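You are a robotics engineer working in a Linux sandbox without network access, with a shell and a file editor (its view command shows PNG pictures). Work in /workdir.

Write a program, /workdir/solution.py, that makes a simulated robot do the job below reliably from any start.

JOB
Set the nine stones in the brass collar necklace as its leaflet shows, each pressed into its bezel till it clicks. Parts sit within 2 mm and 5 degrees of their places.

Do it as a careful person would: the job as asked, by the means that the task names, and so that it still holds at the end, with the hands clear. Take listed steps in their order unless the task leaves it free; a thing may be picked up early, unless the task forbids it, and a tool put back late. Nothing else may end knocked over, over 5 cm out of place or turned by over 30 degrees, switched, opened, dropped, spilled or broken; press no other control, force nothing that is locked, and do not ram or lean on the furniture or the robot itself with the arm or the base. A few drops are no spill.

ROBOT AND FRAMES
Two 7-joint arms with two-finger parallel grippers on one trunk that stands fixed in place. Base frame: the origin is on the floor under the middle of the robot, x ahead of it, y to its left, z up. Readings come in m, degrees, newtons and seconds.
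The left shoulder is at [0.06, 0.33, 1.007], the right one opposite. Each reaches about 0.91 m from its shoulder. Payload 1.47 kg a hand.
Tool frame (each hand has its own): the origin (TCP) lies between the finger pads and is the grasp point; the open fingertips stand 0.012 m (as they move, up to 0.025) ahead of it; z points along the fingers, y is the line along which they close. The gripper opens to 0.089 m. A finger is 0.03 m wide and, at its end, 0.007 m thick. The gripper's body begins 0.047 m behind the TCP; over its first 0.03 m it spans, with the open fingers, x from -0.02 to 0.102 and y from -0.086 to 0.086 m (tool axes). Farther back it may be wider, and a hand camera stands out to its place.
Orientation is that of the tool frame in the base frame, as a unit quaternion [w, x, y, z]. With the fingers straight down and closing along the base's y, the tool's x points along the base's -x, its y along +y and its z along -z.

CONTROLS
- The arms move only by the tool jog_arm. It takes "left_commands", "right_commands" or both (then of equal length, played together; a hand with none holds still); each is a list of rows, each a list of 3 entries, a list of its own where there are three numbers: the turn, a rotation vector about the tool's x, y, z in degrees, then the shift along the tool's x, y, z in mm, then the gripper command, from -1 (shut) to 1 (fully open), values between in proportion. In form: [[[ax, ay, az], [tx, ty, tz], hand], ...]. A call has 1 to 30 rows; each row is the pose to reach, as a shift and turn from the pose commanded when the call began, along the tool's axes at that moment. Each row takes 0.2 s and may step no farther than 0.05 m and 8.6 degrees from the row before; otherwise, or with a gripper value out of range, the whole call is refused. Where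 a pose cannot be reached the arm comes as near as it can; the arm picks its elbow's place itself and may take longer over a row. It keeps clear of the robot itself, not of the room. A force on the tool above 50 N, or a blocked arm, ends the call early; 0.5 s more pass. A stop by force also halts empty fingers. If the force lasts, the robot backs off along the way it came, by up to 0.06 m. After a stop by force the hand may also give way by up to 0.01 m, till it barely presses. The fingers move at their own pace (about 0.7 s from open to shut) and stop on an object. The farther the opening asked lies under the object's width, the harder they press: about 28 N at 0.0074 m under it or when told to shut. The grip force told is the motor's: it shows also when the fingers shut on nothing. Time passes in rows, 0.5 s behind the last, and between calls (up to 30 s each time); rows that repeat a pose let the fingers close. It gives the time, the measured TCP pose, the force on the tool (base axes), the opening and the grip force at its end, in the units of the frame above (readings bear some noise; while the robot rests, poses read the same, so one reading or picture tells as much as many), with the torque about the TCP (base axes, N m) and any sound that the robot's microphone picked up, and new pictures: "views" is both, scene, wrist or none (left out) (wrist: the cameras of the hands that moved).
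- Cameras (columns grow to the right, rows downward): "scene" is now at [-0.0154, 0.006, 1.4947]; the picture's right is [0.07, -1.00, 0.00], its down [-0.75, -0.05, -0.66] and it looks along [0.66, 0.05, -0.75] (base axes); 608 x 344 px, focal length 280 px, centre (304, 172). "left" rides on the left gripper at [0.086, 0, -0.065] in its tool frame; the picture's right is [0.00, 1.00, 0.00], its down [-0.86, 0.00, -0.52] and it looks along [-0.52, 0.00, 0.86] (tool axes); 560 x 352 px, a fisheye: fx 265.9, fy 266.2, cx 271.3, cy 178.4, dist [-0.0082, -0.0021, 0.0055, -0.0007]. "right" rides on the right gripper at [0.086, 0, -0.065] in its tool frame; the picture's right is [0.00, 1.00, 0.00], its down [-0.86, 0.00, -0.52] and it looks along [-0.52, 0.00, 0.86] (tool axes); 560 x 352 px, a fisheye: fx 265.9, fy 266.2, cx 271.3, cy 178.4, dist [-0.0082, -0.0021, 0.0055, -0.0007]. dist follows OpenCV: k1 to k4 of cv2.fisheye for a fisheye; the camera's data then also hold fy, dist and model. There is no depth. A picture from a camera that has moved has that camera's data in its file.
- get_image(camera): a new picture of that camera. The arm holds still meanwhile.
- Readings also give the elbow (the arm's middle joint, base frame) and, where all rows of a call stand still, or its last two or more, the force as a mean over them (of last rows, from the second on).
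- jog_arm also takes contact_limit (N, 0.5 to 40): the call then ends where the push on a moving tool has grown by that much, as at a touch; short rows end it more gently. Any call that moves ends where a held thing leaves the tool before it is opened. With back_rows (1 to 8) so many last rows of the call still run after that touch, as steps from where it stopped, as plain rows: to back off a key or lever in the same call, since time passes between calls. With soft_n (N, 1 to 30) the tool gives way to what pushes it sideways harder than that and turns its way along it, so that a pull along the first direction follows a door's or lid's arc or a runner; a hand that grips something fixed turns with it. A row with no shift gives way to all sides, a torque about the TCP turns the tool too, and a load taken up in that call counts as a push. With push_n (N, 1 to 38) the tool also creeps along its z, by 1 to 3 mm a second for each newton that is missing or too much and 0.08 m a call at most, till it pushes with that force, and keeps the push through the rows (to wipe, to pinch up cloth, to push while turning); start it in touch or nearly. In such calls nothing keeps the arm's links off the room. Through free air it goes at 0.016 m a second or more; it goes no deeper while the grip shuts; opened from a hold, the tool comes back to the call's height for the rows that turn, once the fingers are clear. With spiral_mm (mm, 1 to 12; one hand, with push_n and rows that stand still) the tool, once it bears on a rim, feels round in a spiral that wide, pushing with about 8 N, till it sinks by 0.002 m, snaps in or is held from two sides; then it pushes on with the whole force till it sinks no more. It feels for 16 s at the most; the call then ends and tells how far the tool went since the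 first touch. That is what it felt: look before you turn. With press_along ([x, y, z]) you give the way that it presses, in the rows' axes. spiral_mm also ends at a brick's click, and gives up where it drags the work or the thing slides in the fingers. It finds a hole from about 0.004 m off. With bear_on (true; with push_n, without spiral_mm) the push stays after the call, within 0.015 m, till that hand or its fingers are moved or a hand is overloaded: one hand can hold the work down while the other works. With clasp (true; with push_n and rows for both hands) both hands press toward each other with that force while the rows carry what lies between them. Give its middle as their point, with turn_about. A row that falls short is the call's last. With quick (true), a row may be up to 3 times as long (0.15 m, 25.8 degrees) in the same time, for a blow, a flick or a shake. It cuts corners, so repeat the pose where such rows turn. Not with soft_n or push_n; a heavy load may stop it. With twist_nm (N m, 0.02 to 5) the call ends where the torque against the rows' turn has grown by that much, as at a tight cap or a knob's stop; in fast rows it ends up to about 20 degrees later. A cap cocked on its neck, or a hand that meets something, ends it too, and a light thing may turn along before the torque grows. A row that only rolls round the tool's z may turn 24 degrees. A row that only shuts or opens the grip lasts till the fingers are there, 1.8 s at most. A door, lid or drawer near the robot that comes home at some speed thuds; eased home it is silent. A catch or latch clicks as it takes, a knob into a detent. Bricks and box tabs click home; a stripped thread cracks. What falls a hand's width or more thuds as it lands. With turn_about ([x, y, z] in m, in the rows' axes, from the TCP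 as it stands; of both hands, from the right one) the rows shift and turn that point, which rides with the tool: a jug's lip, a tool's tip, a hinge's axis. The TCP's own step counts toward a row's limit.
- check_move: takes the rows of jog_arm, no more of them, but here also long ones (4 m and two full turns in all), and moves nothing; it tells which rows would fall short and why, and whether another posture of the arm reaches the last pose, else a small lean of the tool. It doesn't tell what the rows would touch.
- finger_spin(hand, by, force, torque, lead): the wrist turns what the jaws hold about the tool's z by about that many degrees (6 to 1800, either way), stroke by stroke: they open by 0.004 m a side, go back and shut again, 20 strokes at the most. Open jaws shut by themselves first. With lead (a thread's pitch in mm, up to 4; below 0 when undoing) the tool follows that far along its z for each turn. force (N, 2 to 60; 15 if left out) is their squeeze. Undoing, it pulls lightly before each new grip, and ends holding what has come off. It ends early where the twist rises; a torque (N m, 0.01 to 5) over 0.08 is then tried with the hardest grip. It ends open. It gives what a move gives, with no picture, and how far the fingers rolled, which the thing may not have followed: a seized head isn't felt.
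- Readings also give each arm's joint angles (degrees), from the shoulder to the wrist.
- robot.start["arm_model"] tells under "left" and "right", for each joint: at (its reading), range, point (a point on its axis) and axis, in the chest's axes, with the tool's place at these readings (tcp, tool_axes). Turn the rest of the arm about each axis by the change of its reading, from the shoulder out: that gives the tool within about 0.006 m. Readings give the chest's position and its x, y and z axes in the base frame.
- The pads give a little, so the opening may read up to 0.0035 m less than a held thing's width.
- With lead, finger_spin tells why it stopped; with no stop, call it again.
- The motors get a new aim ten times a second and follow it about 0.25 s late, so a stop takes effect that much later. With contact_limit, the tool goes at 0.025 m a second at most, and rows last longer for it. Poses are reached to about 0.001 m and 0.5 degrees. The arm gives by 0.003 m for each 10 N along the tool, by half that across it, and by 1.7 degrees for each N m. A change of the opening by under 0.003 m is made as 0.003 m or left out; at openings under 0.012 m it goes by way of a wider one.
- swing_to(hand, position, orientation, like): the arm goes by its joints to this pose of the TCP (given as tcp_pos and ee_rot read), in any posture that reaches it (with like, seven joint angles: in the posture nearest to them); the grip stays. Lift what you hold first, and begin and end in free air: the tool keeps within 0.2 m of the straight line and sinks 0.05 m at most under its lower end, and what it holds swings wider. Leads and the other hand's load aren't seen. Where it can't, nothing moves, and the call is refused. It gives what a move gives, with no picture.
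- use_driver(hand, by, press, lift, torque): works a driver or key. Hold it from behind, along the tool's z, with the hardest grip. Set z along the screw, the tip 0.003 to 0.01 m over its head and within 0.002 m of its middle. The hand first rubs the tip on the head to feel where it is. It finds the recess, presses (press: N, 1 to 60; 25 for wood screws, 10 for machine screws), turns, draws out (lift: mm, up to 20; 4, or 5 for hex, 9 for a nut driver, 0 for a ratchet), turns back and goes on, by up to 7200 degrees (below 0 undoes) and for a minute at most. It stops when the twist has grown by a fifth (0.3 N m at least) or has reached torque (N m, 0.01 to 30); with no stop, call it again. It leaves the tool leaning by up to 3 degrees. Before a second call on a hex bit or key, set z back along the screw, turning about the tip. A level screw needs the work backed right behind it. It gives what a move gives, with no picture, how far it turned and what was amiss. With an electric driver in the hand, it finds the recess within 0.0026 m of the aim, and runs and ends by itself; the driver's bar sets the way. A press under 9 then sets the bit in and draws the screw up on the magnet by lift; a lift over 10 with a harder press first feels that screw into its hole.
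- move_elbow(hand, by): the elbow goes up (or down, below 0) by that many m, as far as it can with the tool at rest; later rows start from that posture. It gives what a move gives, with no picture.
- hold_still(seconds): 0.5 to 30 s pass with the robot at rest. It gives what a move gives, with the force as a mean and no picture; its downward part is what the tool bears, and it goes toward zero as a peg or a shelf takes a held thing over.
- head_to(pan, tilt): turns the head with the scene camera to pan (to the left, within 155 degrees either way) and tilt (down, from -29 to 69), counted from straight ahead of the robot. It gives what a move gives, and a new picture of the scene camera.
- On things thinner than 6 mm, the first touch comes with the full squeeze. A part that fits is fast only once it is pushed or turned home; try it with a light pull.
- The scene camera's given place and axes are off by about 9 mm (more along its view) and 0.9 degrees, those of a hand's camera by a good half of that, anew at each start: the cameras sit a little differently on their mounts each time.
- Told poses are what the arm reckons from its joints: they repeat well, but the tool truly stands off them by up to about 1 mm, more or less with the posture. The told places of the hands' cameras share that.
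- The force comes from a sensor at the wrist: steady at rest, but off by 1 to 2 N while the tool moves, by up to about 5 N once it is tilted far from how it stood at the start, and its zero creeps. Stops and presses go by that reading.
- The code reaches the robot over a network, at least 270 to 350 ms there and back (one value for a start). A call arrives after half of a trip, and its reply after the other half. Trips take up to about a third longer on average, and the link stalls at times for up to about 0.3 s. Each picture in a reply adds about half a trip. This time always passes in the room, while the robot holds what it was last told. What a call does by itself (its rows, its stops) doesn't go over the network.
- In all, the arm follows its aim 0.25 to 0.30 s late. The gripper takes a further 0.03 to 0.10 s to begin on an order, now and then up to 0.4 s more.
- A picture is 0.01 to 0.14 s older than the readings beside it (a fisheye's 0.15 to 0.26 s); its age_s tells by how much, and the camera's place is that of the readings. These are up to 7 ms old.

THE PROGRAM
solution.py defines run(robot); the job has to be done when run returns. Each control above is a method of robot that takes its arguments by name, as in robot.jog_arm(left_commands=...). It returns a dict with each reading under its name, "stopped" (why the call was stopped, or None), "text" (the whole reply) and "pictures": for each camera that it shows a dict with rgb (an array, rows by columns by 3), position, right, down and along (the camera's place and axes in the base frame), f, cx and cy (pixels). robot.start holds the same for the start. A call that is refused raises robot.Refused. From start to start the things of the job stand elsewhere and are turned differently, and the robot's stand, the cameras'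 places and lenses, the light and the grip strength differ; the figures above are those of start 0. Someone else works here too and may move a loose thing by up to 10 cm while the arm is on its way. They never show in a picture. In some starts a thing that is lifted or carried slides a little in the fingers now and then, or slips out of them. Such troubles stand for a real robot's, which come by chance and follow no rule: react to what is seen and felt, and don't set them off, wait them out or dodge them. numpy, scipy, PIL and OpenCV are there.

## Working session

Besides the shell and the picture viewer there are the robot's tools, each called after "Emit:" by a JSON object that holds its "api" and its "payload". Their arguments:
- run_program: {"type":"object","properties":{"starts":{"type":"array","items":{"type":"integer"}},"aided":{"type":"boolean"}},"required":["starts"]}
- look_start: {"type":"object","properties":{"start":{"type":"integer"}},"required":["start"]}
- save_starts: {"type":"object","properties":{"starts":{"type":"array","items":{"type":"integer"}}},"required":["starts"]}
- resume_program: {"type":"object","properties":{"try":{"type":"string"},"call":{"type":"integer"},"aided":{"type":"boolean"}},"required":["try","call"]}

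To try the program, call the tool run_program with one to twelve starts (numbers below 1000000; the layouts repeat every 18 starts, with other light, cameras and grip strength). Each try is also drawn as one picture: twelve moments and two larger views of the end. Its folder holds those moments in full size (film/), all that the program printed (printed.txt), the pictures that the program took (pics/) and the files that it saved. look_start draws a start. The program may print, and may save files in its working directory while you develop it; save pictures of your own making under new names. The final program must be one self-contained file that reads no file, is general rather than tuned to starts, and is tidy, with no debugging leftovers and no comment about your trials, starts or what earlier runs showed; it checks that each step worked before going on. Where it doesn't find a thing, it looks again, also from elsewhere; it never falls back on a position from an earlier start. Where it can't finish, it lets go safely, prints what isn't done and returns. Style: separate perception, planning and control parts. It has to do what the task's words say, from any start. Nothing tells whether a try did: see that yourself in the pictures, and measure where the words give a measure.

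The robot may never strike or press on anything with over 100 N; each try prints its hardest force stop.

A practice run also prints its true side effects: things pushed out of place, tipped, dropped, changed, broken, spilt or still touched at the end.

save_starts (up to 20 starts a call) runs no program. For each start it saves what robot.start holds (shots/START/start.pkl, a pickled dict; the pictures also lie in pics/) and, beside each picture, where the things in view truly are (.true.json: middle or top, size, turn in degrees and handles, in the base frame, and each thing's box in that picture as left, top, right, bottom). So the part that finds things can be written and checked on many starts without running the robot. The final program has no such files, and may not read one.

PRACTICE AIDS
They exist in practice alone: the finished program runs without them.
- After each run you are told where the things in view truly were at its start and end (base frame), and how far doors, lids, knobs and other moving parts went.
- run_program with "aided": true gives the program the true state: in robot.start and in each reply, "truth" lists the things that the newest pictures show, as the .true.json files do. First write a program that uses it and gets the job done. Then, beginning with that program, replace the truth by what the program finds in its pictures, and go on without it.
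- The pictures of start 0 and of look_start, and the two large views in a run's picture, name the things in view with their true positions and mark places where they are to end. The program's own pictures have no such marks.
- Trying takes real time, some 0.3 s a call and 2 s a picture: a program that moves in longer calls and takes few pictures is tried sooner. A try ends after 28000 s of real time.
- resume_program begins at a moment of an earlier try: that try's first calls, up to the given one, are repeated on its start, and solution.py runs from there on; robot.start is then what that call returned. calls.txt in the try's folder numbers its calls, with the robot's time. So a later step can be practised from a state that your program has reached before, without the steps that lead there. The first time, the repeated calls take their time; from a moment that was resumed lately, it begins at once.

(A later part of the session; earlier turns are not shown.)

```bash
cd /workdir && sed -n 150,182p src/h_job.py; cat src/d3_stone.py src/d2_survey.py
```

```text
    def look(self):
        """A view from the working hand, less its fingers and what they hold."""
        return self.unobstructed(self.arm.look())

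    def unobstructed(self, view):
        stones = [self.arm.tool.times(self.load.held).place(1.15 * self.load.kind.points)] if self.load else []
        return view.without(list(self.arm.fingers()) + stones)

    def look_from(self, target, distance, yaw, lean):
        self.travel(view_near(self.arm.side, target, distance, yaw, lean, self.table.furniture()), TRAVEL_Z + 20 * MM)
        return self.look()

    def look_at_table(self):
        """Find the collar, the mat and the leaflet with the head's camera."""
        for arm in self.arms.values():
            arm.travel(parking(arm.side), parking(arm.side).tip[2], np.zeros((0, 3)))
        for pan, tilt in ((0, 50), (12, 42), (-12, 42), (0, 60)):
            view = View(self.robot.head_to(pan=pan, tilt=tilt)["pictures"]["scene"])
            collar, mat = search_collar(view, TABLE_Z + PLATE_HEIGHT), find_mat(view)
            leaflet = collar and search_leaflet(view, collar)
            if leaflet and mat is not None:
                return Table(collar, leaflet, mat)
        raise Trouble("the collar and its leaflet are not in sight")

    def overview(self, turn=0):
        """Views of the working arm's half of the table, from other places with each turn."""
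        handed = HANDED[self.arm.side]
        shift = rot_z(130.0 * turn)[:2, 0] * 0.07 * min(turn, 1)
        views = [self.look_from(self.table.middle + np.append((aim + shift) * [1, handed], 0), 0.36, yaw * handed, lean)
                 for aim, yaw, lean in OVERVIEWS]
        self.table.note_leaflet(views)
        return views
# ---------------------------------------------------------------------------- the pose of a stone

def edge_inset(kind, normals):
    """How far inside its true outline a stone's edge shows: most where its glossy wall mirrors the table."""
    slope = np.degrees(np.arcsin(np.clip(normals[..., 2], -1, 1)))
    if kind.name in ("white", "red"):
        return np.full_like(slope, 0.2 * MM if kind.name == "white" else 0.3 * MM)
    return np.interp(slope, (-40, -30, -20, -10, 0, 10, 40), (0.2, 0.4, 1.0, 1.2, 0.5, 0.35, 0.3)) * MM


def planes_through(view, pixels, outward):
    """Normals of the planes through the camera that touch an outline at these pixels."""
    normals = unit(np.cross(view.rays(pixels + outward[:, ::-1] * [-1, 1]), view.rays(pixels)))
    return normals * np.sign((normals * view.rays(pixels + outward)).sum(1))[:, None]


def stone_layers(view, kind):
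    """The picture as Lab colours, with a fourth layer that is high on stones of this kind."""
    tone = tones(view.rgb)
    measure = {"green": -1.5 * tone[..., 0], "white": 0.7 * tone[..., 2]}.get(kind.name, tone[..., 0])
    return np.dstack([cv2.cvtColor(view.rgb / 255, cv2.COLOR_RGB2Lab), measure]).astype(np.float32)


def edge_strength(view, kind, pixels):
    """Along rows of pixels that lead outward from a stone: how much each looks like its edge, 0 to 1."""
    if kind not in view.layers:
        view.layers[kind] = stone_layers(view, kind)
    values = view.sample(pixels, view.layers[kind])
    slope = ndimage.gaussian_filter1d(values[..., :3], 3.5, axis=1, order=1) / PROFILE_STEP
    sharp = np.linalg.norm(slope * [1.0 if kind.name == "white" else 0.5, 1.0, 1.0], axis=-1)
    fall = -ndimage.gaussian_filter1d(values[..., 3], 5.0, axis=1, order=1) / PROFILE_STEP
    least = 0.3 if kind.name == "white" else 0.0
    return sharp / (sharp + 8.0) * np.clip(fall / 0.05, least, 1.0), sharp


def trace_outline(view, kind, place):
    """The closed line round a place that follows the stone's edge best, as pixels."""
    centre = view.project(place)
    scale = view.focal[0] / np.linalg.norm(place - view.camera.origin)
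    longest = np.linalg.norm(kind.points, axis=1).max()
    angles = np.radians(np.arange(0, 360, 6))
    outward = np.c_[np.cos(angles), np.sin(angles)]
    for slack in (6 * MM, 3 * MM):
        radii = np.arange(max(7 * MM - slack, 2 * MM) * scale, (longest + slack) * scale * 1.1, PROFILE_STEP)
        pixels = centre + outward[:, None] * radii[:, None]
        gain = edge_strength(view, kind, pixels)[0] * view.shows(pixels)
        bend = 0.15 * (np.log(radii[:, None] / radii) / (angles[1] - angles[0])) ** 2
        total, came_from = np.zeros(len(radii)), []
        for row in np.vstack([gain] * 3):
            options = total - bend
            came_from.append(options.argmax(1))
            total = options.max(1) + row
        path = [total.argmax()]
        for back in came_from[:0:-1]:
            path.append(back[path[-1]])
        line = centre + outward * radii[path[::-1][len(angles):2 * len(angles)], None]
        centre = 0.5 * (line.min(0) + line.max(0))
    return line


def touching_planes(view, line):
    """Outward normals of planes through the camera that touch the traced outline."""
    angles = np.radians(np.arange(0, 360, 12))
    outward = np.c_[np.cos(angles), np.sin(angles)]
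    return planes_through(view, line[(outward @ line.T).argmax(1)], outward)


def attitudes(kind):
    """Turns that cover every way in which a stone can lie."""
    spins = np.arange(0, kind.symmetry or 1, 15.0)
    turns = [(side, tilt, spin - side) for tilt in (0, 12, 22, 33, 50, 70, 90, 110, 135, 158, 180)
             for side in np.linspace(0, 360, 1 + round(20 * np.sin(np.radians(tilt)) ** 0.5), endpoint=False)
             for spin in spins]
    return Rotation.from_euler("ZYZ", turns, degrees=True).as_matrix()


def rough_poses(views, kind, place):
    """For each way of lying (flat, tilted, on its side, upside down) the poses that fit the outlines best."""
    planes = [touching_planes(view, trace_outline(view, kind, place)) for view in views]
    normals = np.vstack(planes)
    limits = np.concatenate([n @ view.camera.origin for view, n in zip(views, planes)])
    turns = attitudes(kind)
    targets = limits - np.array([kind.extent(normals @ turn) for turn in turns]) + edge_inset(kind, normals @ turns)
    weights = np.ones_like(targets)
    for _ in range(4):
        weighted = normals * weights[..., None]
        origins = np.linalg.solve(weighted.transpose(0, 2, 1) @ normals,
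                                  (weighted * targets[..., None]).sum(1)[..., None])[..., 0]
        misfit = (origins @ normals.T - targets) / (0.6 * MM)
        weights = 1 / (1 + misfit ** 2)
    cost = np.log1p(misfit ** 2).mean(1)
    tilts = np.degrees(np.arccos(np.clip(turns[:, 2, 2], -1, 1)))
    chosen = []
    for low, high, count in ((-1, 5, 1), (5, 45, 3), (45, 120, 1), (120, 181, 2)):
        options = np.flatnonzero((tilts > low) & (tilts <= high))
        chosen += list(options[np.argsort(cost[options])[:count]])
    return [Pose(origins[i], turns[i]) for i in chosen if cost[i] < cost.min() + 0.7]


def silhouette(view, kind, pose, count=56):
    """Points of the stone, in its own frame, evenly round its outline in the picture; their pixels and normals."""
    pixels = view.project(pose.place(kind.points))
    hull = cv2.convexHull(pixels.astype(np.float32), returnPoints=False)[:, 0]
    hull = np.append(hull, hull[0])
    run = np.append(0, np.linalg.norm(np.diff(pixels[hull], axis=0), axis=1).cumsum())

    def at(values, shift=0.0):
        marks = ((np.arange(count) + shift) / count % 1) * run[-1]
        return np.stack([np.interp(marks, run, column) for column in values[hull].T], 1)

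    normals = unit(at(pixels, 0.5) - at(pixels, -0.5))[:, ::-1] * [1, -1]
    return at(kind.points), at(pixels), normals


def stone_edges(view, kind, pose, reach, shift=0.0):
    """Where the picture has the stone's edge near its outline, and the share of the outline that shows."""
    points, pixels, normals = silhouette(view, kind, pose)
    inset = edge_inset(kind, planes_through(view, pixels, normals) @ pose.axes) * view.focal[0] \
        / np.linalg.norm(pose.origin - view.camera.origin)
    pixels = pixels + shift - inset[:, None] * normals
    offsets = np.arange(-reach - 3, reach + 3.01, PROFILE_STEP)
    strength, sharp = edge_strength(view, kind, pixels[:, None] + normals[:, None] * offsets[:, None])
    crest = sharp >= ndimage.maximum_filter1d(sharp, 3, axis=1)
    rating = strength * crest * np.exp(-0.5 * (offsets / reach) ** 2) * (abs(offsets) <= reach)
    index = rating.argmax(1)
    around = np.clip(index[:, None] + [-1, 0, 1], 0, len(offsets) - 1)
    offset = offsets[index] + peaks(np.take_along_axis(sharp, around, 1), np.array([0.0, 0.0, 0.0]))[0]
    shown = view.shows(pixels)
    good = shown & (rating.max(1) > 0.05)
    return (points[good], (pixels + normals * (offset + inset)[:, None])[good], normals[good]), shown.sum()


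def fit_stone(views, kind, guess, sigma, reaches=(3, 2, 1.5), wobble=0.5):
    """The stone's pose by its edges, and the share of its outlines that agrees with it.

    sigma bounds the change (shift and turn, base axes); each picture may lie `wobble` pixels off.
    """
    count = len(views)
    sigma = np.concatenate([sigma, [0.3], [wobble] * 2 * count])
    total, agreement = np.zeros(len(sigma)), 0.0
    for reach in reaches:
        shifts = total[7:].reshape(-1, 2)
        found = [stone_edges(view, kind, guess.nudged(total), reach, shift) for view, shift in zip(views, shifts)]

        def misfit(x):
            x = total + x
            pose = guess.nudged(x)
            return np.concatenate([edge_misfit(view, pose, edges, x[6]) + edges[2] @ shift
                                   for view, (edges, _), shift in zip(views, found, x[7:].reshape(-1, 2))])

        if sum(len(edges[0]) for edges, _ in found) < 8 * count:
            return guess, 0.0
        step, _ = robust_fit(misfit, [1e-5] * 3 + [1e-3] * 3 + [0.1] * (1 + 2 * count), -total, sigma, max(0.4, reach / 4))
        agreement = np.exp(-(misfit(step) / 0.6) ** 2).sum() / sum(shown for _, shown in found)
        total = total + step
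    return guess.nudged(total), agreement


FREE = np.array([3 * MM] * 3 + [0.2] * 3)
LYING_FLAT = np.array([3 * MM, 3 * MM, 0.4 * MM, 1e-4, 1e-4, 0.2])
LEAST_AGREEMENT = 0.45


def locate_stone(views, kind, place, collar):
    """The stone near a place, or None.

    From above, a stone on its dome has nearly the outline of one propped on an edge.
    Only on the open pad, where nothing can prop it, are the two told apart.
    """
    on_pad = on_open_pad(collar, place)
    levels = resting_levels(collar, place)

    def gap(pose):
        return min((Stone(kind, pose).lowest - level for level in levels), key=abs)

    def merit(fit):
        pose, agreement = fit
        return agreement - 0.04 * min((gap(pose) / MM) ** 2, 4) - 0.2 * (on_pad and 12 < pose.tilt < 50)

    fits = [fit_stone(views, kind, guess, FREE, (3, 2, 1.5, 1.5))
            for guess in rough_poses(views, kind, place) if on_pad or guess.tilt < 120]
    pose, agreement = max(fits, key=merit, default=(None, 0.0))
    if agreement < LEAST_AGREEMENT:
        return None
    if pose.tilt < 9:
        level = Pose(pose.origin, rot_z(pose.yaw))
        if abs(gap(level)) < 1.8 * MM:
            level, level_agreement = fit_stone(views, kind, level.shifted(-gap(level) * UP), LYING_FLAT)
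            if level_agreement > agreement - 0.08:
                return Stone(kind, Pose(level.origin, rot_z(level.yaw)), flat=True)
    return Stone(kind, pose)


def check_stone(view, stone):
    """The stone's pose anew from one picture, at its known height and tilt, or None if it is not there."""
    sigma = np.array([2 * MM, 2 * MM, 0.1 * MM, 1e-3, 1e-3, 0.08 if stone.kind.symmetry else 1e-3])
    fits = [fit_stone([view], stone.kind, stone.pose, sigma, reaches, wobble=0.02)
            for reaches in ((3, 2, 1.5), (6, 4, 2, 1.5))]
    pose, agreement = max(fits, key=lambda fit: fit[1])
    return pose if agreement > LEAST_AGREEMENT else None


# ---------------------------------------------------------------------------- finding stones

SURVEY_CELL = 1.5 * MM
# The stones' tones, less those of the mat, and their areas (square mm); and how much these vary.
STONE_LOOKS = {"purple": (0.62, -0.17, 0.0, 600), "pink": (0.46, 0.3, 0.35, 340), "red": (0.6, 0.82, -0.15, 260)}
LOOK_SPREAD = np.array([0.15, 0.13, 0.15, 130])


@dataclass(eq=False)
class Sighting:
    kind: Kind
    place: np.ndarray
    strength: float


def stand_out(tone, shown):
    """How far a stone-sized patch stands out of its surroundings as magenta, as green and as white."""
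    magenta, warm, bright = np.moveaxis(tone, -1, 0)
    white = np.clip(1.6 - abs(magenta - 0.14) / 0.1, 0, 1) * np.clip(2.0 - abs(warm - 0.15) / 0.2, 0, 1) \
        * np.clip(bright / 0.4, 0, 1)
    maps = []
    for measure, width in ((np.maximum(magenta, 0.14), 26 * MM), (np.maximum(-magenta, 0.0), 22 * MM), (bright, 18 * MM)):
        core = cv2.morphologyEx(np.where(shown, measure, -9).astype(np.float32), cv2.MORPH_OPEN, disc(4.5 * MM / SURVEY_CELL))
        ground = cv2.morphologyEx(np.where(shown, measure, 9).astype(np.float32), cv2.MORPH_OPEN, disc(width / SURVEY_CELL))
        maps.append(np.clip(core - ground, 0, 1))
    return np.dstack([maps[0], 1.4 * maps[1], 0.7 * maps[2] * white])


def survey(views, low, high, collar, leaflet):
    """The stones that at least two of the views show between two corners of the table."""
    grid = level_grid((low[0], high[0]), (low[1], high[1]), SURVEY_CELL, TABLE_Z + 12 * MM)
    grid[over_block(collar, grid), 2] = collar.origin[2] + 8 * MM
    layers = []
    for view in views:
        pixels = view.project(grid)
        rays = unit(view.camera.origin - grid)
        shown = view.shows(pixels) & ~behind_leaflet(leaflet, view.camera.origin, grid) & (rays[..., 2] > 0.45)
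        whole = tones(view.rgb[::4, ::4])
        mat = whole[mat_coloured(whole)]
        tone = tones(cv2.medianBlur(view.sample(pixels), 5)) - (np.median(mat, 0) if len(mat) > 50 else (-0.16, -0.16, 4.75))
        layer = np.dstack([stand_out(tone, shown), tone])
        layer[cv2.erode(shown.astype(np.uint8), disc(4)) == 0] = np.nan
        layers.append(layer)
    layers = np.sort(np.array(layers, np.float32), axis=0)
    count = np.isfinite(layers[..., :1]).sum(0)
    rank = np.where(np.arange(6) < 3, count - 2, (count - 1) // 2)      # second best response, middle tone
    merged = np.where(count >= 2, np.take_along_axis(layers, np.maximum(rank, 0)[None], 0)[0], 0)
    merged[on_plate(collar, grid), 2] *= 0.35                           # brass glints white

    found = []
    for channel in range(3):
        response = cv2.GaussianBlur(merged[..., channel], (0, 0), 2)
        tops = (response == cv2.dilate(response, disc(16 * MM / SURVEY_CELL))) & (response > 0.15)
        for row, column in np.argwhere(tops):
            strength = response[row, column]
            near = np.linalg.norm(grid - grid[row, column], axis=-1) < 24 * MM
            labels, _ = ndimage.label(near & (response > 0.55 * strength))
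            patch = labels == labels[row, column]
            look = np.append(np.median(merged[patch][:, 3:], 0), patch.sum() * (SURVEY_CELL / MM) ** 2)
            name = ("", "green", "white")[channel] or min(
                STONE_LOOKS, key=lambda name: np.sum(((look - STONE_LOOKS[name]) / LOOK_SPREAD) ** 2))
            found.append(Sighting(KIND[name], grid[patch].mean(0), strength))
    kept = []
    for sighting in sorted(found, key=lambda s: -s.strength):
        if all(np.linalg.norm(sighting.place - other.place) > 15 * MM for other in kept):
            kept.append(sighting)
    return kept
```

```bash
cd /workdir && cat src/e_plan.py src/f_grasp.py
```

```text
# ======================================================================================
# Planning
# ======================================================================================

DOWN = np.diag([-1.0, 1.0, -1.0])
TIP = 25 * MM                   # nearly shut fingertips ahead of the TCP
FULL_OPENING = 88.8 * MM
FINGER_HALF = 15 * MM
CAMERA_PLACE = np.array([0.086, 0.0, -0.065])
CAMERA_ALONG = np.array([-0.518, 0.0, 0.856])
SHOULDER = {"left": np.array([0.06, 0.33, 1.007]), "right": np.array([0.06, -0.33, 1.007])}
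HANDED = {"left": 1, "right": -1}
UPPER_ARM, FOREARM, WRIST_OFFSET, HAND_LENGTH = 0.2977, 0.3512, 0.076, 0.247
FOREARM_CRANK = np.radians(12.8)
LONGEST_STRETCH, EASY_STRETCH, SHORTEST_STRETCH = 0.640, 0.615, 0.20


@dataclass
class Stance:
    """A pose of the hand with its closing line level. A positive lean lifts the camera's side."""
    tip: np.ndarray
    yaw: float
    lean: float = 0.0

    @property
    def axes(self):
        return rot_z(self.yaw) @ rot_y(self.lean) @ DOWN

    @property
    def tool(self):
        axes = self.axes
        return Pose(self.tip - TIP * axes[:, 2], axes)

    def shifted(self, shift):
        return Stance(self.tip + shift, self.yaw, self.lean)

    def at_least(self, z):
        return self.shifted(max(z - self.tip[2], 0.0) * UP)

    def toward(self, other, part):
        return Stance(self.tip + part * (other.tip - self.tip), self.yaw + part * (other.yaw - self.yaw),
                      self.lean + part * (other.lean - self.lean))


def stance_of(tool):
    yaw = heading(tool.axes[:, 1]) - 90.0
    along = rot_z(-yaw) @ tool.axes[:, 2]
    return Stance(tool.place([0, 0, TIP]), yaw, np.degrees(np.arctan2(-along[0], -along[2])))


def looking_at(target, distance, yaw, lean):
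    axes = Stance(target, yaw, lean).axes
    return Stance(target - axes @ (CAMERA_ALONG * distance + CAMERA_PLACE - [0, 0, TIP]), yaw, lean)


# ---------------------------------------------------------------------------- reach

def posture(side, stance):
    """With the elbow up: the shoulder-to-wrist distance, the wrist's bend and the last joint's angle."""
    tool = stance.tool
    x, _, z = tool.axes.T
    flange = tool.origin - HAND_LENGTH * z - SHOULDER[side]
    forearm = unit(flange)
    for _ in range(8):
        outward = unit(forearm - (forearm @ z) * z)
        wrist = flange - WRIST_OFFSET * outward
        stretch = np.linalg.norm(wrist)
        cosine = (FOREARM ** 2 + stretch ** 2 - UPPER_ARM ** 2) / (2 * FOREARM * stretch)
        slope = np.arcsin(wrist[2] / stretch) - np.arccos(np.clip(cosine, -1, 1)) - FOREARM_CRANK
        forearm = unit(forearm + np.append(unit(wrist[:2]) * np.cos(slope), np.sin(slope)))
    roll = np.degrees(np.arctan2(np.cross(x, outward) @ z, x @ outward))
    return stretch, np.degrees(np.arccos(forearm @ z)), HANDED[side] * roll


def strain(side, stance):
    """0 for an easy stance, more near the arm's limits, infinite beyond them."""
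    stretch, bend, roll = posture(side, stance)
    if not SHORTEST_STRETCH < stretch < LONGEST_STRETCH or bend < 22 or abs(roll) > 160:
        return np.inf
    return (max(stretch - EASY_STRETCH, 0) / 0.02) ** 2 + (max(abs(roll) - 120, 0) / 40) ** 2 \
        + (max(35 - bend, 0) / 13) ** 2


# ---------------------------------------------------------------------------- clearance

def finger_reach(opening):
    """How far the fingertips, which swing on links, stand ahead of the TCP."""
    return np.sqrt((55 * MM) ** 2 - (opening / 2 - 8.9 * MM) ** 2) - 30 * MM


def hand_boxes(opening):
    """Low and high corners of boxes, in the tool frame, that hold the hand."""
    gap = opening / 2 / MM
    tip = finger_reach(opening) / MM
    boxes = [[(-38, -62, -160), (38, 62, -47)], [(-62, -20, -125), (-38, 20, -75)],
             [(38, -20, -120), (104, 20, -50)], [(-50, -50, -300), (50, 50, -160)]]
    for width, thickness, low, high in ((15, 7, -25, 0), (12, 13, -45, -11), (16, 28, -60, -42), (16, 48, -95, -55)):
        boxes.append([(-width, gap, tip + low), (width, gap + thickness, tip + high)])
        boxes.append([(-width, -gap - thickness, tip + low), (width, -gap, tip + high)])
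    return np.array(boxes, float) * MM


def box_corners(boxes):
    choice = np.array([[i, j, k] for i in (0, 1) for j in (0, 1) for k in (0, 1)])
    return boxes[:, choice, np.arange(3)]


def distance_to(boxes, points):
    outside = np.maximum(np.maximum(boxes[:, 0] - points[:, None], points[:, None] - boxes[:, 1]), 0)
    return np.sqrt((outside ** 2).sum(-1).min(-1))


def clearance(stance, opening, obstacles, parts=slice(None)):
    """The least distance (45 mm at most) between the hand and the obstacle points; 0 where one is in it."""
    points = stance.tool.local(obstacles)
    points = points[(abs(points[:, :2]).max(1) < 0.15) & (points[:, 2] < 0.07)]
    return distance_to(hand_boxes(opening)[parts], points).min(initial=45 * MM)


def leaflet_points(leaflet):
    """Points on the leaflet's face; its frame lies in the middle of its foot, x pointing away."""
    y, z = np.meshgrid(np.linspace(-0.52, 0.52, 31) * LEAFLET_WIDTH, np.linspace(0, LEAFLET_HEIGHT, 19))
    return leaflet.place(np.c_[z.ravel() * np.tan(np.radians(LEAFLET_LEAN)), y.ravel(), z.ravel()])


def fence_points(mat):
    """Points along the bench on both sides of the mat, where other things may stand."""
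    low, high = mat.min(0), mat.max(0)
    return np.array(list(product(np.arange(low[0], high[0], 0.015), (low[1] - 0.07, high[1] + 0.07),
                                 (TABLE_Z + 0.05, TABLE_Z + 0.065))))


# ---------------------------------------------------------------------------- routes

def between(start, end, step=0.04, turn=8.0):
    """Stances from after `start` to `end`, none farther from the last than one row may go."""
    angle = np.hypot(end.yaw - start.yaw, end.lean - start.lean)
    count = int(max(1, np.ceil(np.linalg.norm(end.tip - start.tip) / step), np.ceil(angle / turn)))
    return [start.toward(end, k / count) for k in range(1, count + 1)]


def unwound(side, start, roll, goal):
    """The goal with its yaw counted on from the start the way round that the last joint allows."""
    swing = heading(goal.tip - SHOULDER[side]) - heading(start.tip - SHOULDER[side])
    turn = HANDED[side] * (posture(side, goal)[2] - roll) + swing
    return Stance(goal.tip, start.yaw + turn + wrap(goal.yaw - start.yaw - turn), goal.lean)


def route(side, start, goal, travel_z, opening, obstacles):
    """Stances that lead up, across and down; across nearer to the shoulder where it is tight."""
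    def high(stance):
        return stance.at_least(travel_z + FINGER_HALF * abs(np.sin(np.radians(stance.lean))))

    def drawn_in(stance, by):
        offset = (stance.tip - SHOULDER[side]) * [1, 1, 0]
        by = np.clip(np.linalg.norm(offset) - 0.42, 0, by)
        return stance.shifted(-unit(offset) * by + UP * by * 0.2)

    first, last = high(start), high(goal)
    best = (-np.inf, None)
    for by in (0.0, 0.04, 0.08, 0.13, 0.2):
        corners = [first, drawn_in(first, by), drawn_in(last, by), last] if by else [first, last]
        across = [s for a, b in zip(corners, corners[1:]) for s in between(a, b)]
        room = [min(clearance(s, opening, obstacles) - 0.012, LONGEST_STRETCH - posture(side, s)[0])
                for s in [first] + across]
        score = min(room) - min(room[0], room[-1], 0.0)
        if score > best[0]:
            best = (score, across)
        if score > -1 * MM:
            break
    rise = between(start, first, 0.025) if first.tip[2] > start.tip[2] + MM else []
    sink = between(last, goal, 0.025) if last.tip[2] > goal.tip[2] else []
    return rise + ([first] if rise else []) + best[1] + ([last] if sink else []) + sink


# ---------------------------------------------------------------------------- where to look from

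def parking(side):
    return Stance(np.array([0.36, 0.47 * HANDED[side], 0.97]), 75.0 * HANDED[side])


def best_stances(side, make, yaws, leans, obstacles, opening=FULL_OPENING, price=lambda yaw, lean: 0.0):
    """Of the stances make(yaw, lean), the set that is easiest to reach and clear of the obstacles."""
    best = (np.inf, None)
    for lean in leans:
        for yaw in yaws:
            stances = make(yaw, lean)
            cost = price(yaw, lean)
            for stance in stances:
                cost += strain(side, stance) if cost < best[0] else 0
            if cost < best[0]:
                room = min(clearance(stance, opening, obstacles) for stance in stances)
                cost += np.inf if room < 8 * MM else (max(0.02 - room, 0) / 0.01) ** 2
                best = min(best, (cost, stances), key=lambda option: option[0])
    return best[1]


def view_near(side, target, distance, yaw, lean, obstacles):
    """A stance that looks at the target, as nearly from the way asked as can be."""
    def make(y, l):
        aim = looking_at(target, distance, y, l)
        offset = (aim.tip - SHOULDER[side]) * [1, 1, 0]
        excess = np.clip(posture(side, aim)[0] - EASY_STRETCH, 0, 0.12)
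        return [aim.shifted(-unit(offset) * excess)]

    found = best_stances(side, make, yaw + np.array([0, 15, -15, 30, -30, 50, -50, 75, -75]),
                         lean + np.array([0, -10, 10]), obstacles,
                         price=lambda y, l: ((y - yaw) / 30) ** 2 + ((l - lean) / 12) ** 2)
    return found[0] if found else None


def sees(stance, place, opening, radius=22 * MM):
    """Whether a ball at this place lies well inside the picture and clear of the fingers."""
    ray = stance.tool.local(place) - CAMERA_PLACE
    depth, sideways, downward = ray @ CAMERA_ALONG, ray[1], ray @ np.cross(CAMERA_ALONG, [0, 1, 0])
    if abs(np.degrees(np.arctan2(downward, np.hypot(depth, sideways)))) > 24 or abs(sideways) > depth:
        return False
    parts = np.linspace(0.3, 1.0, 12)
    return bool(np.all(distance_to(hand_boxes(opening)[4:], CAMERA_PLACE + parts[:, None] * ray) > parts * radius))


def stone_views(side, place, yaw_now, obstacles):
    """Three stances, turned alike, that see a stone from well different sides."""
    shifts = np.array([(x, y, 0) for x in (-45, -15, 20, 55) for y in (-95, -55, 0, 55, 95)]) * MM
    turns = sorted(product(np.arange(0.0, 360.0, 24.0), (0.0, -12.0, 12.0)),
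                   key=lambda turn: abs(wrap(turn[0] - yaw_now)) + 5 * abs(turn[1]))
    above = np.append(place[:2], max(place[2] + 34 * MM, TABLE_Z + PLATE_HEIGHT + STONE_HEIGHT + 5 * MM))
    best = (0.0, None)
    for yaw, lean in turns:
        options = [Stance(above + rot_z(yaw) @ shift + UP * 0.4 * abs(lean) * MM, yaw, lean) for shift in shifts]
        options = [s for s in options if sees(s, place, FULL_OPENING) and strain(side, s) < 1.3
                   and clearance(s, FULL_OPENING, obstacles) > 10 * MM]
        rays = [unit(s.tool.place(CAMERA_PLACE) - place) for s in options]
        for trio in combinations(range(len(options)), 3):
            spread = abs(np.linalg.det([rays[i] for i in trio]))
            if spread > best[0]:
                best = (spread, [options[i] for i in trio])
        if best[0] > 0.55:
            break
    return best[1] and sorted(best[1], key=lambda s: s.tip @ s.axes[:, 1])


# ---------------------------------------------------------------------------- grips

GRIP_HEIGHT = 4.8 * MM          # lower edge of the fingers over a flat stone's base: clear of the rim
CORNER = 5 * MM                 # leaning fingers hold a stone this near to their low corner
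PLAY = 10 * MM                  # the fingers come down this much wider than the stone
RELEASE_PLAY = 5 * MM
LEVEL_LEANS = (0, 6, -6, 12, -12, 18, -18, 24, -24, 30)
ALL_LEANS = np.arange(-24, 55, 6)
PAD_SPOTS = np.array([(0, -25, 0), (35, -10, 0), (-35, -10, 0), (0, 15, 0)]) * MM


@dataclass
class Carry:
    """How a hand takes a stone, and at what lean it puts it down: in a bezel, or else on the pad."""
    cost: float
    side: str
    pick: Stance
    put: Stance
    into_bezel: bool


def block_points(collar):
    x, y = np.meshgrid(np.linspace(-1, 1, 28), np.linspace(-1, 1, 19))
    top = np.c_[np.c_[x.ravel(), y.ravel()] * BLOCK_HALF + BLOCK_CENTRE, np.zeros(x.size)]
    edge = top[np.maximum(abs(x), abs(y)).ravel() == 1]
    return collar.place(np.vstack([top, edge - UP * 10 * MM, edge - UP * 20 * MM]))


def sighting_points(sighting):
    """Points round a stone whose turn is not known."""
    ring = unit(on_arc(np.arange(0.0, 360.0, 30.0))) * max(sighting.kind.half)
    return sighting.place + np.vstack([ring, 0.7 * ring + UP * 7 * MM, [UP * 9 * MM]])


def without_floor(obstacles, place, floor_z):
    """The obstacles less the bit of surface that the fingers are meant to come down to."""
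    near = np.linalg.norm(obstacles[:, :2] - place[:2], axis=1) < 40 * MM
    return obstacles[~(near & (obstacles[:, 2] < floor_z + 3 * MM))]


def awkwardness(side, stance, opening, obstacles):
    """The cost of working in a stance; infinite where it is out of reach or the hand does not fit."""
    cost = max(strain(side, stance), strain(side, stance.shifted(UP * 50 * MM)))
    if not np.isfinite(cost):
        return cost
    body = clearance(stance, opening, obstacles, slice(0, 4))
    fingers = clearance(stance, opening, obstacles, slice(4, None))
    if body < 6 * MM or fingers < 1 * MM:
        return np.inf
    return cost + (max(18 * MM - body, 0) / (7 * MM)) ** 2 + (max(6 * MM - fingers, 0) / (3 * MM)) ** 2


def flat_grip(stone, yaw, lean):
    """The stance that holds a flat stone by its wall."""
    axes = Stance(stone.pose.origin, yaw, lean).axes
    height = GRIP_HEIGHT + CORNER * abs(np.tan(np.radians(lean))) - STONE_HEIGHT / 2
    return Stance(stone.pose.origin + UP * height + axes[:, 0] * np.sign(lean) * (FINGER_HALF - CORNER)
                  + axes[:, 2] * (TIP - finger_reach(stone.width(axes[:, 1]))), yaw, lean)


def bringing(held, place, yaw, lean):
    """The stance that brings a held stone (its pose in the tool frame) to a place."""
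    probe = Stance(np.zeros(3), yaw, lean)
    return probe.shifted(place - probe.tool.place(held.origin))


def setting_stances(kind, held, lean, target):
    """The stances that bring a held, level stone onto its seat, for each way round that it fits."""
    own_yaw = Stance(np.zeros(3), 0.0, lean).tool.times(held).yaw
    return [bringing(held, target.origin, target.yaw - own_yaw + spin, lean)
            for spin in np.arange(0.0, 360.0, kind.symmetry or 15.0)]


def best_setting(side, kind, held, lean, seats, obstacles):
    """Cost, stance and bezel angle of the easiest way to set a held stone. seats: angle to pose."""
    opening = Stone(kind, held).width(np.array([0.0, 1.0, 0.0])) + RELEASE_PLAY
    best = (np.inf, None, None)
    for angle, target in seats.items():
        nearby = without_floor(obstacles, target.origin, target.origin[2] - STONE_HEIGHT / 2)
        farther = HANDED[side] * (np.mean([pose.origin[1] for pose in seats.values()]) - target.origin[1])
        for stance in setting_stances(kind, held, lean, target):
            cost = 1.5 * (farther > 0) + awkwardness(side, stance, opening, nearby)
            if cost < best[0]:
                best = (cost, stance, angle)
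    return best


def plan_setting(side, stone, seats, obstacles):
    """The best carry of a flat stone straight into a bezel, or None."""
    kind = stone.kind
    nearby = without_floor(obstacles, stone.pose.origin, stone.lowest + PAD_DEPTH)
    if kind.cut == "oval":
        ways = [(0.0, (90.0, 270.0)), (4.0, (0.0, 180.0))]          # across its width, or else its length
    else:
        ways = [(0.0, np.arange(0.0, 360.0, kind.symmetry or 15.0))]
    best = None
    for price, turns, lean in sorted(((price + (lean / 12) ** 2, turns, lean) for price, turns in ways
                                      for lean in LEVEL_LEANS), key=lambda way: way[0]):
        if best and price >= best.cost:
            break
        picks = [flat_grip(stone, stone.pose.yaw + turn, lean) for turn in turns]
        costs = [awkwardness(side, pick, stone.width(pick.axes[:, 1]) + PLAY, nearby) for pick in picks]
        if np.isfinite(min(costs)):
            pick = picks[np.argmin(costs)]
            cost, put, _ = best_setting(side, kind, pick.tool.inverse().times(stone.pose), lean, seats, obstacles)
            if price + min(costs) + cost < (best.cost if best else np.inf):
                best = Carry(price + min(costs) + cost, side, pick, put, True)
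    return best


def grip_price(stone, closing):
    """How far closing along this line is from a stable grip on the stone's wall."""
    x, y, z = closing @ stone.pose.axes
    angle = np.arctan2(y, x)
    price = (np.degrees(np.arcsin(abs(z))) / 9) ** 2
    if stone.kind.cut != "round":
        price += 1.5 * np.sin(2 * angle) ** 2
    return price + 0.7 * (stone.kind.cut == "oval") * np.sin(angle) ** 2


def landing_price(before, after):
    """How well a stone comes on by being let go of like this: onto its base, or from its dome onto its side."""
    tilt = after.pose.tilt
    if before.pose.tilt < 50:
        return (tilt / 12) ** 2 if tilt < 32 else np.inf
    if tilt < 40:
        return (tilt / 25) ** 2
    if before.pose.tilt > 120 and 74 < tilt < 98:
        return 3 + ((tilt - 86) / 10) ** 2 + (after.reach(-UP) - after.kind.half[0]) / MM
    return 40.0 if abs(tilt - before.pose.tilt) < 2 else np.inf


def slanted_grip(stone, turned, yaw, pick_lean, put_lean, floor_z):
    """Price and stance of a grip on the wall that keeps the fingers' corners off the floor at both leans."""
    wall = np.array([0.0, 0.0, 5 * MM - STONE_HEIGHT / 2])
    axes = Stance(wall, yaw, pick_lean).axes
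    along = np.linspace(-11, 11, 12) * MM
    depth = np.full(len(along), 4.5 * MM)
    for height, lean in ((stone.pose.place(wall)[2] - floor_z, pick_lean),
                         (turned.pose.place(wall)[2] - turned.lowest, put_lean)):
        sine, cosine = np.sin(np.radians(lean)), np.cos(np.radians(lean))
        depth = np.minimum(depth, (height - FINGER_HALF * abs(sine) - along * sine) / cosine)
    hold = np.minimum(depth + 3 * MM * abs(stone.pose.axes[:, 2] @ axes[:, 2]), FINGER_HALF - abs(along))
    best = np.argmax(hold - 0.02 * abs(along))
    if hold[best] < 2.5 * MM:
        return np.inf, None
    closing = axes[:, 1]
    middle = stone.pose.place(wall)
    middle += closing * ((stone.pose.origin - middle) @ closing + (stone.reach(closing) - stone.reach(-closing)) / 2)
    tip = middle - axes[:, 0] * along[best] + axes[:, 2] * (depth[best] + TIP - finger_reach(stone.width(closing)))
    return (max(6 * MM - hold[best], 0) / (2 * MM)) ** 2, Stance(tip, yaw, pick_lean)


def best_laying(side, kind, held, lean, spot, collar, obstacles):
    """Cost and stance for laying a held stone on the pad, turned so that it is easy to go on from there."""
    stone = Stone(kind, Stance(spot, 0.0, lean).tool.times(held))
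    place = spot + UP * stone.reach(-UP)
    opening = stone.width(np.array([0.0, 1.0, 0.0])) + PLAY
    nearby = without_floor(obstacles, spot, spot[2] + PAD_DEPTH)
    best = (np.inf, None)
    for yaw in np.arange(0.0, 360.0, 15.0):
        stance = bringing(held, place, yaw, lean)
        if stone.pose.tilt > 50:
            cost = min(strain(side, Stance(stance.tip, yaw, -12.0)), 5)
        else:
            cost = (wrap(stone.pose.yaw + yaw - collar.yaw, kind.symmetry) / 60) ** 2 if kind.symmetry else 0.0
        if cost < best[0]:
            best = min(best, (cost + awkwardness(side, stance, opening, nearby), stance), key=lambda option: option[0])
    return best


def plan_relaying(side, stone, spot, collar, obstacles):
    """The best carry onto the pad, which brings the stone nearer to lying flat, or None."""
    if on_open_pad(collar, stone.pose.origin):
        floor_z = collar.origin[2] - PAD_DEPTH + 1 * MM
    elif over_block(collar, stone.pose.origin):
        floor_z = collar.origin[2] + RIM_HEIGHT + 0.5 * MM
    else:
        floor_z = TABLE_Z + BOARD_HEIGHT + 1.2 * MM
    options = []
    for yaw in stone.pose.yaw + np.arange(0.0, 360.0, 10.0):
        for_grip = grip_price(stone, rot_z(yaw)[:, 1])
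        for turn in (0,) if stone.flat else np.arange(-78, 79, 6):
            turned = Stone(stone.kind, Pose(stone.pose.origin, rot_y(turn) @ rot_z(-yaw) @ stone.pose.axes))
            price = for_grip + landing_price(stone, turned)
            options += [(price + (lean / 20) ** 2 + ((lean + turn) / 40) ** 2, yaw, lean, turn, turned)
                        for lean in ALL_LEANS if lean + turn in ALL_LEANS and price < 60]
    nearby = without_floor(obstacles, stone.pose.origin, floor_z)
    best, layings = None, {}
    for price, yaw, lean, turn, turned in sorted(options, key=lambda option: option[0]):
        if best and price >= best.cost:
            break
        extra, pick = (0.0, flat_grip(stone, yaw, lean)) if stone.flat and -24 <= lean <= 30 else \
            slanted_grip(stone, turned, yaw, lean, lean + turn, floor_z)
        if pick is None or layings.get(lean + turn, (0.0,))[0] == np.inf:
            continue
        price += extra + awkwardness(side, pick, stone.width(pick.axes[:, 1]) + PLAY, nearby)
        if price < (best.cost if best else np.inf):
            held = pick.tool.inverse().times(stone.pose)
            layings[lean + turn] = cost, put = best_laying(side, stone.kind, held, lean + turn, spot, collar, obstacles)
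            if price + cost < (best.cost if best else np.inf):
                best = Carry(price + cost, side, pick, put, False)
    return best


def pressing(target, yaw, lean):
    """The stance in which the shut fingertips, or their lowest edge, touch the top of a stone on its seat."""
    top = Stance(target.origin + UP * (STONE_HEIGHT / 2 + PROUD), yaw, lean)
    return top.shifted(top.axes[:, 0] * np.sign(lean) * (FINGER_HALF - 1.5 * MM) + top.axes[:, 2] * (TIP - finger_reach(0.0))
                       + UP * 1.5 * MM * abs(np.sin(np.radians(lean))))


def best_pressing(side, target, yaw_now, obstacles):
    nearby = obstacles[obstacles[:, 2] > target.origin[2] + STONE_HEIGHT]
    best = (np.inf, None)
    for price, turn, lean in sorted(((turn / 120) ** 2 + (lean / 12) ** 2, turn, lean)
                                    for turn in range(-180, 180, 20) for lean in LEVEL_LEANS):
        if price < best[0]:
            stance = pressing(target, yaw_now + turn, lean)
            best = min(best, (price + awkwardness(side, stance, 0.0, nearby), stance), key=lambda option: option[0])
    return best[1]
```

```bash
cd /workdir && cat dev/trace.py dev/ctx.sh dev/q5.py dev/q6.py dev/sol.py build.sh; ls runs/ | tail -30
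```

```text
# ---- dev tracing (not part of the final program)
import pickle, functools, traceback
np.set_printoptions(precision=1, suppress=True, linewidth=200)
LOG=[]; OUT=open('trace.txt','w'); NOW={'t':0,'truth':{}, 'job':None,'n':0}
def say(*a): print('[%d %.0f]'%(NOW['n'],NOW['t']),*a,file=OUT,flush=True)
def mm(p): return np.round(np.asarray(p)*1000,1)
class Proxy:
    def __init__(s,r): s._r=r; s.start=r.start; s.Refused=r.Refused
    def __getattr__(s,n):
        f=getattr(s._r,n)
        def g(**k):
            r=f(**k); NOW['t']=r.get('time_s',NOW['t']); NOW['n']+=1
            if r.get('truth'): NOW['truth']=r['truth']
            if r.get('pictures'): NOW['pic']=r['pictures']
            extra=[l for l in r['text'].split('\n') if l and not l.startswith(('left','right','chest','head','time','stops so far','truth'))]
            if n in('move_elbow','swing_to'): say('    ',n,k['hand'][0],np.round(NOW.get('q',{}).get(k['hand'],[0])[:3]),'->',np.round(r[k['hand']+'_joint angles'][:3]),r['stopped'] or '')
            if 'left_joint angles' in r: NOW['q']={h:r[h+'_joint angles'] for h in('left','right')}
            if n=='jog_arm':
                side='left' if 'left_commands' in k else 'right'; opts={a:b for a,b in k.items() if 'commands' not in a}
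                if any('reach' in e for e in extra): say('    q',r[side+'_joint angles'])
                if 'push_n' in opts or extra or np.linalg.norm(r[side+'_ft_force'])>4.5:
                    say('    jog',side[0],list(opts),mm(r[side+'_tcp_pos']),'F',r[side+'_ft_force'],'op',r[side+'_opening'],[e.replace('the force on the tool changed by as much as was asked; the commanded pose now lies on the row\'s line, as far along as the tool got','touch')[:260] for e in extra])
            return r
        return g
def desc(x):
    if isinstance(x,Arm): return x.side[0]
    if isinstance(x,Kind): return x.name
    if isinstance(x,Pose): return 'P(%s y%.1f t%.1f)'%(mm(x.origin),x.yaw,x.tilt)
    if isinstance(x,Stance): return 'S(%s y%.1f l%.1f)'%(mm(x.tip),wrap(x.yaw),x.lean)
    if isinstance(x,Stone): return 'Stone(%s %s flat=%s low %.1f)'%(x.kind.name,desc(x.pose),x.flat,x.lowest*1000)
    if isinstance(x,Sighting): return '%s%s%.2f'%(x.kind.name,mm(x.place).round(),x.strength)
    if isinstance(x,Carry): return 'Carry(%.1f %s %s -> %s %s)'%(x.cost,x.side,desc(x.pick),desc(x.put),'bezel' if x.into_bezel else 'pad')
    if isinstance(x,(tuple,list)): return '('+', '.join(desc(y) for y in x if not isinstance(y,(View,Job)))+')'
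    if isinstance(x,View): return 'view'
    if isinstance(x,np.ndarray): return str(mm(x)) if x.size<7 else 'arr'
    if isinstance(x,(float,np.floating)): return '%.4g'%x
    return str(x)
def traced(f,name,pre=True,args=True):
    @functools.wraps(f)
    def g(*a,**k):
        if pre: say('>',name,desc(a) if args else '')
        r=f(*a,**k)
        if r is not None or not pre: say('  =',name,desc(r))
        return r
    return g
for n in 'examine pick lay_down insert press_home overview find_collar put_back put_down_here'.split(): setattr(Job,n,traced(getattr(Job,n),n))
for n in 'plan line_up'.split(): setattr(Job,n,traced(getattr(Job,n),n,False))
calibrate=traced(calibrate,'calibrate',False)
_fc=fit_collar
def fit_collar(v,g,*a,**k):
    r=_fc(v,g,*a,**k)
    if 'slack' not in k: say('    collar',desc(r[0]),r[1],'moved',mm(r[0].origin-g.origin),'%.2f'%wrap(r[0].yaw-g.yaw))
    return r
_fs=fit_stone
def fit_stone(*a,**k):
    r=_fs(*a,**k); NOW.setdefault('ag',[]).append((round(r[0].tilt),round(float(r[1]),2))); return r
_cs=check_stone
def check_stone(v,st,*a,**k):
    NOW['ag']=[]; r=_cs(v,st,*a,**k); LOG[-1]['check']=(st.kind.name,st.pose.origin,st.pose.axes,None if r is None else (r.origin,r.axes))
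    say('    check pic',len(LOG)-1,None if r is None else (mm((r.origin-st.pose.origin)@rot_z(NOW['yaw'])),round(wrap(r.yaw-st.pose.yaw),1)),[a for _,a in NOW['ag']]); return r
_ls=locate_stone
def locate_stone(vs,kind,place,collar):
    NOW['ag']=[]; r=_ls(vs,kind,place,collar); T=[t for t in NOW['truth'] if kind.name in t['name'] and t['name'].endswith('stone')]
    t=min(T,key=lambda t:np.linalg.norm(place-t['centre']),default=None)
    LOG[-1]['locate']=(kind.name,place,collar.origin,collar.axes)
    say('    locate pic',len(LOG)-1,NOW['ag'],'TRUE',t and (t['centre'],t['yaw'],t['tilt'])); return r
_look=Arm.look
def look(s):
    v=_look(s); NOW['yaw']=s.stance.yaw; LOG.append(dict(pic=NOW['pic'][s.side],side=s.side,tool=(s.tool.origin,s.tool.axes),opening=s.opening,mount=s.mount.copy(),truth=NOW['truth'],n=NOW['n'])); return v
Arm.look=look
_ns=Table.note_stones
def note_stones(s,*a):
    old=list(s.loose); _ns(s,*a); say('    seen',desc([x for x in s.loose if not any(x is o for o in old)]))
Table.note_stones=note_stones
_so=Arm.set_opening
def set_opening(s,o): _so(s,o); say('    opening %.1f -> %.1f'%(o*1000,s.opening*1000),desc(s.stance))
Arm.set_opening=set_opening
_tr=Trouble.__init__
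def _ti(s,*a): Exception.__init__(s,*a); say('!! TROUBLE',*a)
Trouble.__init__=_ti
_run=run
def run(robot):
    try: _run(Proxy(robot))
    except Exception: say(traceback.format_exc()); raise
    finally: say('END'); pickle.dump(LOG,open('log.pkl','wb'))
#!/bin/sh
# ctx.sh run pattern before [max]
grep -B$3 -m${4:-9} "TROUBLE.*$2" /workdir/runs/$1/trace.txt | sed -e 's/np.float64//g; s/array//g; s/stopped in row [0-9]* ([a-z]* hand): //; s/; the commanded pose is now the measured one//; s/\[.contact_limit.\]/CL/; s/  */ /g' | cut -c1-${W:-170}
from sol import *
import re,sys
rows=[]
for d in sorted(glob.glob('/workdir/runs/%s_start*'%sys.argv[1])):
    L=pickle.load(open(d+'/log.pkl','rb')); T=open(d+'/trace.txt').read().split('\n')
    for i,l in enumerate(T):
        if '= line_up (S' not in l: continue
        k=int(re.search(r'check pic (\d+)',T[i-1]).group(1)); ag=T[i-1].split(')')[-1]
        m=re.search(r'P\(\[(.*?)\] y(\S+)',T[i-2]); c=Pose(np.array(m.group(1).split(),float)*MM,rot_z(float(m.group(2))))
        e=L[k]; name,o,ax,seen=e['check']; tool=Pose(*e['tool']); st=stance_of(tool); R=rot_z(st.yaw)
        ts=min([t for t in e['truth'] if t['name'].endswith('stone')],key=lambda t:np.linalg.norm(o-t['centre']))
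        tc=[t for t in e['truth'] if 'collar' in t['name']][0]
        off=(block_middle(c)-UP*0.014-tc['centre'])
        true=np.array(ts['centre'])+off
        sp=any('spiral' in x for x in T[i:i+6])
        a=(o-true)@R*1000; b=((seen[0] if seen else o)-true)@R*1000
        rows.append(np.r_[a,b,sp,st.lean])
        print(d.split('start')[-1],k,e['side'][0],name[:3],'l%.0f'%st.lean,'nom',a.round(1),'chk',b[:2].round(1),'off',(off@R*1000).round(1),'t',ts['tilt'],ag,'SP' if sp else '')
rows=np.array(rows); print(rows.mean(0),rows.std(0))
from sol import *
import re,sys
want=[tuple(a.split(':')) for a in sys.argv[2:]]
ims=[]
for s,kk in want:
    d='/workdir/runs/%s_start%s'%(sys.argv[1],s)
    L=pickle.load(open(d+'/log.pkl','rb')); T=open(d+'/trace.txt').read().split('\n')
    i=[i for i,l in enumerate(T) if 'check pic %s '%kk in l][0]
    m=re.search(r'P\(\[(.*?)\] y(\S+)',T[i-1]); c=Pose(np.array(m.group(1).split(),float)*MM,rot_z(float(m.group(2))))
    ang=float(T[i+1].split(',')[-1][:-1])
    e=L[int(kk)]; name,o,ax,seen=e['check']; v=View(e['pic'],e['mount']); k=KIND[name]; tool=Pose(*e['tool'])
    print(s,kk,'mount',(e['mount']*1000).round(1),'held',tool.local(o)*1000,tool.local(seen[0])*1000,[ (t['name'],t['centre']) for t in e['truth'] if 'collar' in t['name'] or np.linalg.norm(o-t['centre'])<.01],seen[0]*1000,block_middle(c)*1000)
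    cx,cy=v.project(o).round().astype(int); x0,y0=cx-55,cy-95; Z=5
    im=cv2.resize(np.asarray(e['pic']['rgb'])[y0:y0+140,x0:x0+110],None,fx=Z,fy=Z,interpolation=cv2.INTER_CUBIC)
    im=(255*(im/255.)**0.7).astype(np.uint8)
    def dots(px,col):
        for p in px: cv2.circle(im,tuple(((p-[x0,y0]+0.5)*Z-0.5).round().astype(int)),1,col,-1)
    dots(silhouette(v,k,Pose(*seen))[1],(255,0,0))
    g=k.points[abs(k.points[:,2]+6.5*MM)<1e-6]; g=g+unit(g*[1,1,0])*1.2*MM; g[:,2]=-3*MM
    dots(v.project(seat(c,ang).place(g)),(0,0,255))
    dots(v.project(c.place(OUTLINE)),(0,255,0))
    ims.append(im)
cv2.imwrite('/workdir/dev/v/q1.png',np.hstack(ims)[...,::-1])
import glob
exec(''.join(open(f).read() for f in sorted(glob.glob('/workdir/src/[a-f]*.py'))), globals())
from cam import mosaic, crop, load
import pickle
np.set_printoptions(precision=2,suppress=True,linewidth=170)
#!/bin/sh
# ./build.sh [final]
cd /workdir
if [ "$1" = final ]; then cat src/[a-h]*.py > solution.py; else cat src/[a-h]*.py dev/trace.py > solution.py; fi
python3 -m py_compile solution.py && wc -l solution.py
002_start1
003_start1
004_start1
005_start1
006_start1
007_start0
007_start14
008_start11
008_start12
008_start14
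008_start16
008_start17
008_start3
008_start6
008_start9
009_start0
009_start1
009_start14
009_start3
010_start1
011_start1
012_start1
013_start0
013_start1
013_start14
013_start16
013_start2
013_start4
014_start4
```

```bash
cd /workdir && grep -c "fell short" runs/013_*/trace.txt; W=200 dev/ctx.sh 013_start14 "fell short" 7 4; echo ======; W=200 dev/ctx.sh 013_start0 "fell short" 6 3
```

```text
runs/013_start0/trace.txt:4
runs/013_start1/trace.txt:1
runs/013_start14/trace.txt:4
runs/013_start16/trace.txt:1
runs/013_start2/trace.txt:3
runs/013_start4/trace.txt:0
[523 1079] collar P([568.4 86. 771.9] y-199.9 t0.0) 61 moved [ 1.2 0.3 -0.1] 0.02
[523 1079] check pic 126 (([-0.3, -0.2, 0. ]), (-0.7)) [0.67, 0.67]
[523 1079] = line_up (S([670.4 52.6 781.1] y160.5 l12.0), -88)
[525 1085] jog r CL [668.2 54.2 809.7] F [0.0, -0.1, 1.1] op 0.0181 ['touch']
[526 1087] jog r CL [668. 54.4 809.7] F [-0.2, -0.2, 1.0] op 0.0181 ['touch']
[527 1103] jog r ['push_n', 'spiral_mm', 'press_along'] [660.9 60.8 805.4] F [2.2, -2.4, 8.5] op 0.0181 ['the right tool went since the first touch: [-0.0072, 0.0063, -0.0043]']
[528 1106] opening 23.1 -> 22.8 S([666.3 59.4 780.8] y160.7 l12.2)
[529 1107] !! TROUBLE the right arm fell short
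--
[824 1682] move_elbow l [-10. 11. 33.] -> [-10. 11. 33.] 
[825 1684] swing_to l [-10. 11. 33.] -> [17. 10. 4.] 
[827 1685] = overview ()
[827 1685] collar P([563.3 91. 771.8] y-199.3 t0.1) 176 moved [-0.3 -0.4 -0.2] -0.02
[827 1685] seen (red[572. 116. 780.]0.50, white[409. 512. 752.]0.20, green[775. 584. 752.]0.20)
[828 1690] > overview (0)
[829 1692] move_elbow r [ 11. -34. -30.] -> [ 5. -32. -25.] 
[834 1700] !! TROUBLE the right arm fell short
--
[993 2010] jog l CL [570.4 113.5 800.3] F [-0.4, 0.1, 0.7] op 0.0181 ['touch']
[994 2012] opening 28.1 -> 27.9 S([570.4 113.6 775.2] y45.0 l-0.0)
[995 2013] > overview (0)
[1003 2025] = overview ()
[1003 2025] collar P([562.9 91.1 771.8] y-199.3 t0.1) 174 moved [-0.3 -0.3 -0.2] -0.01
[1003 2025] seen (red[572. 115. 780.]0.49, green[775. 584. 752.]0.19, white[408. 512. 752.]0.18)
[1004 2030] > overview (0)
[1009 2039] !! TROUBLE the right arm fell short
--
[1133 2282] move_elbow l [-10. 12. 33.] -> [-10. 12. 33.] 
[1134 2284] swing_to l [-10. 12. 33.] -> [17. 10. 4.] 
[1136 2286] = overview ()
[1136 2286] collar P([563. 90.9 771.8] y-199.3 t0.1) 179 moved [-0.2 -0.4 -0.2] -0.01
[1136 2286] seen (red[573. 115. 780.]0.51, white[408. 511. 752.]0.18, green[775. 584. 752.]0.17)
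[1137 2290] > overview (0)
[1138 2292] move_elbow r [ 12. -34. -31.] -> [ 6. -32. -26.] 
[1143 2301] !! TROUBLE the right arm fell short
======
[199 371] check pic 56 (([ 0.3, 0.4, -0. ]), (0.0)) [0.63, 0.63]
[199 371] = line_up (S([606.8 -39.7 776. ] y152.2 l0.0), -24.5)
[201 376] jog r CL [607. -39.9 803.8] F [-0.1, 0.5, -0.1] op 0.0211 ['touch']
[202 378] jog r CL [607. -39.8 803.8] F [0.2, 0.4, 0.0] op 0.0211 ['touch']
[203 395] jog r ['push_n', 'spiral_mm', 'press_along'] [600.3 -40. 802.5] F [2.1, 3.6, 5.7] op 0.0211 ['the right tool went since the first touch: [-0.0064, -0.0003, 0.0]']
[204 397] opening 26.1 -> 26.4 S([600.7 -39.8 777.7] y153.3 l0.5)
[205 399] !! TROUBLE the right arm fell short
--
[376 717] jog r [] [571.5 -18. 811.7] F [-2.5, -1.5, 4.9] op 0.0 []
[377 718] jog r [] [571.6 -17.9 811.5] F [-3.0, -1.6, 8.8] op 0.0 []
[378 720] jog r [] [571.5 -18. 811.4] F [-3.5, -2.1, 16.7] op 0.0 []
[379 722] jog r [] [570.9 -18.2 810.3] F [-4.0, -2.1, 21.3] op 0.0 ['heard: snap']
[381 725] > examine (green[752. 261. 752.]0.35)
[382 729] opening 88.8 -> 88.8 S([358.1 469.7 969.8] y74.7 l0.2)
[385 736] !! TROUBLE the left arm fell short
--
[485 929] check pic 135 (([-0.6, 0.2, 0. ]), (-0.0)) [0.5, 0.5]
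[485 929] = line_up (S([549.1 11.9 775.9] y106.2 l0.0), -67)
[487 934] jog r CL [550.1 12.7 804.4] F [-0.6, -0.2, 0.1] op 0.0215 ['touch']
[488 935] jog r CL [550.3 12.9 804.6] F [-0.7, 0.1, 0.3] op 0.0215 ['touch']
[489 953] jog r ['push_n', 'spiral_mm', 'press_along'] [545.9 9.2 801.7] F [-1.9, 5.7, 7.5] op 0.0215 ['the right tool went since the first touch: [-0.0043, -0.0037, -0.0028]']
[490 955] opening 26.5 -> 26.4 S([545.9 9.5 776.8] y107.2 l-0.2)
[491 956] !! TROUBLE the right arm fell short
```

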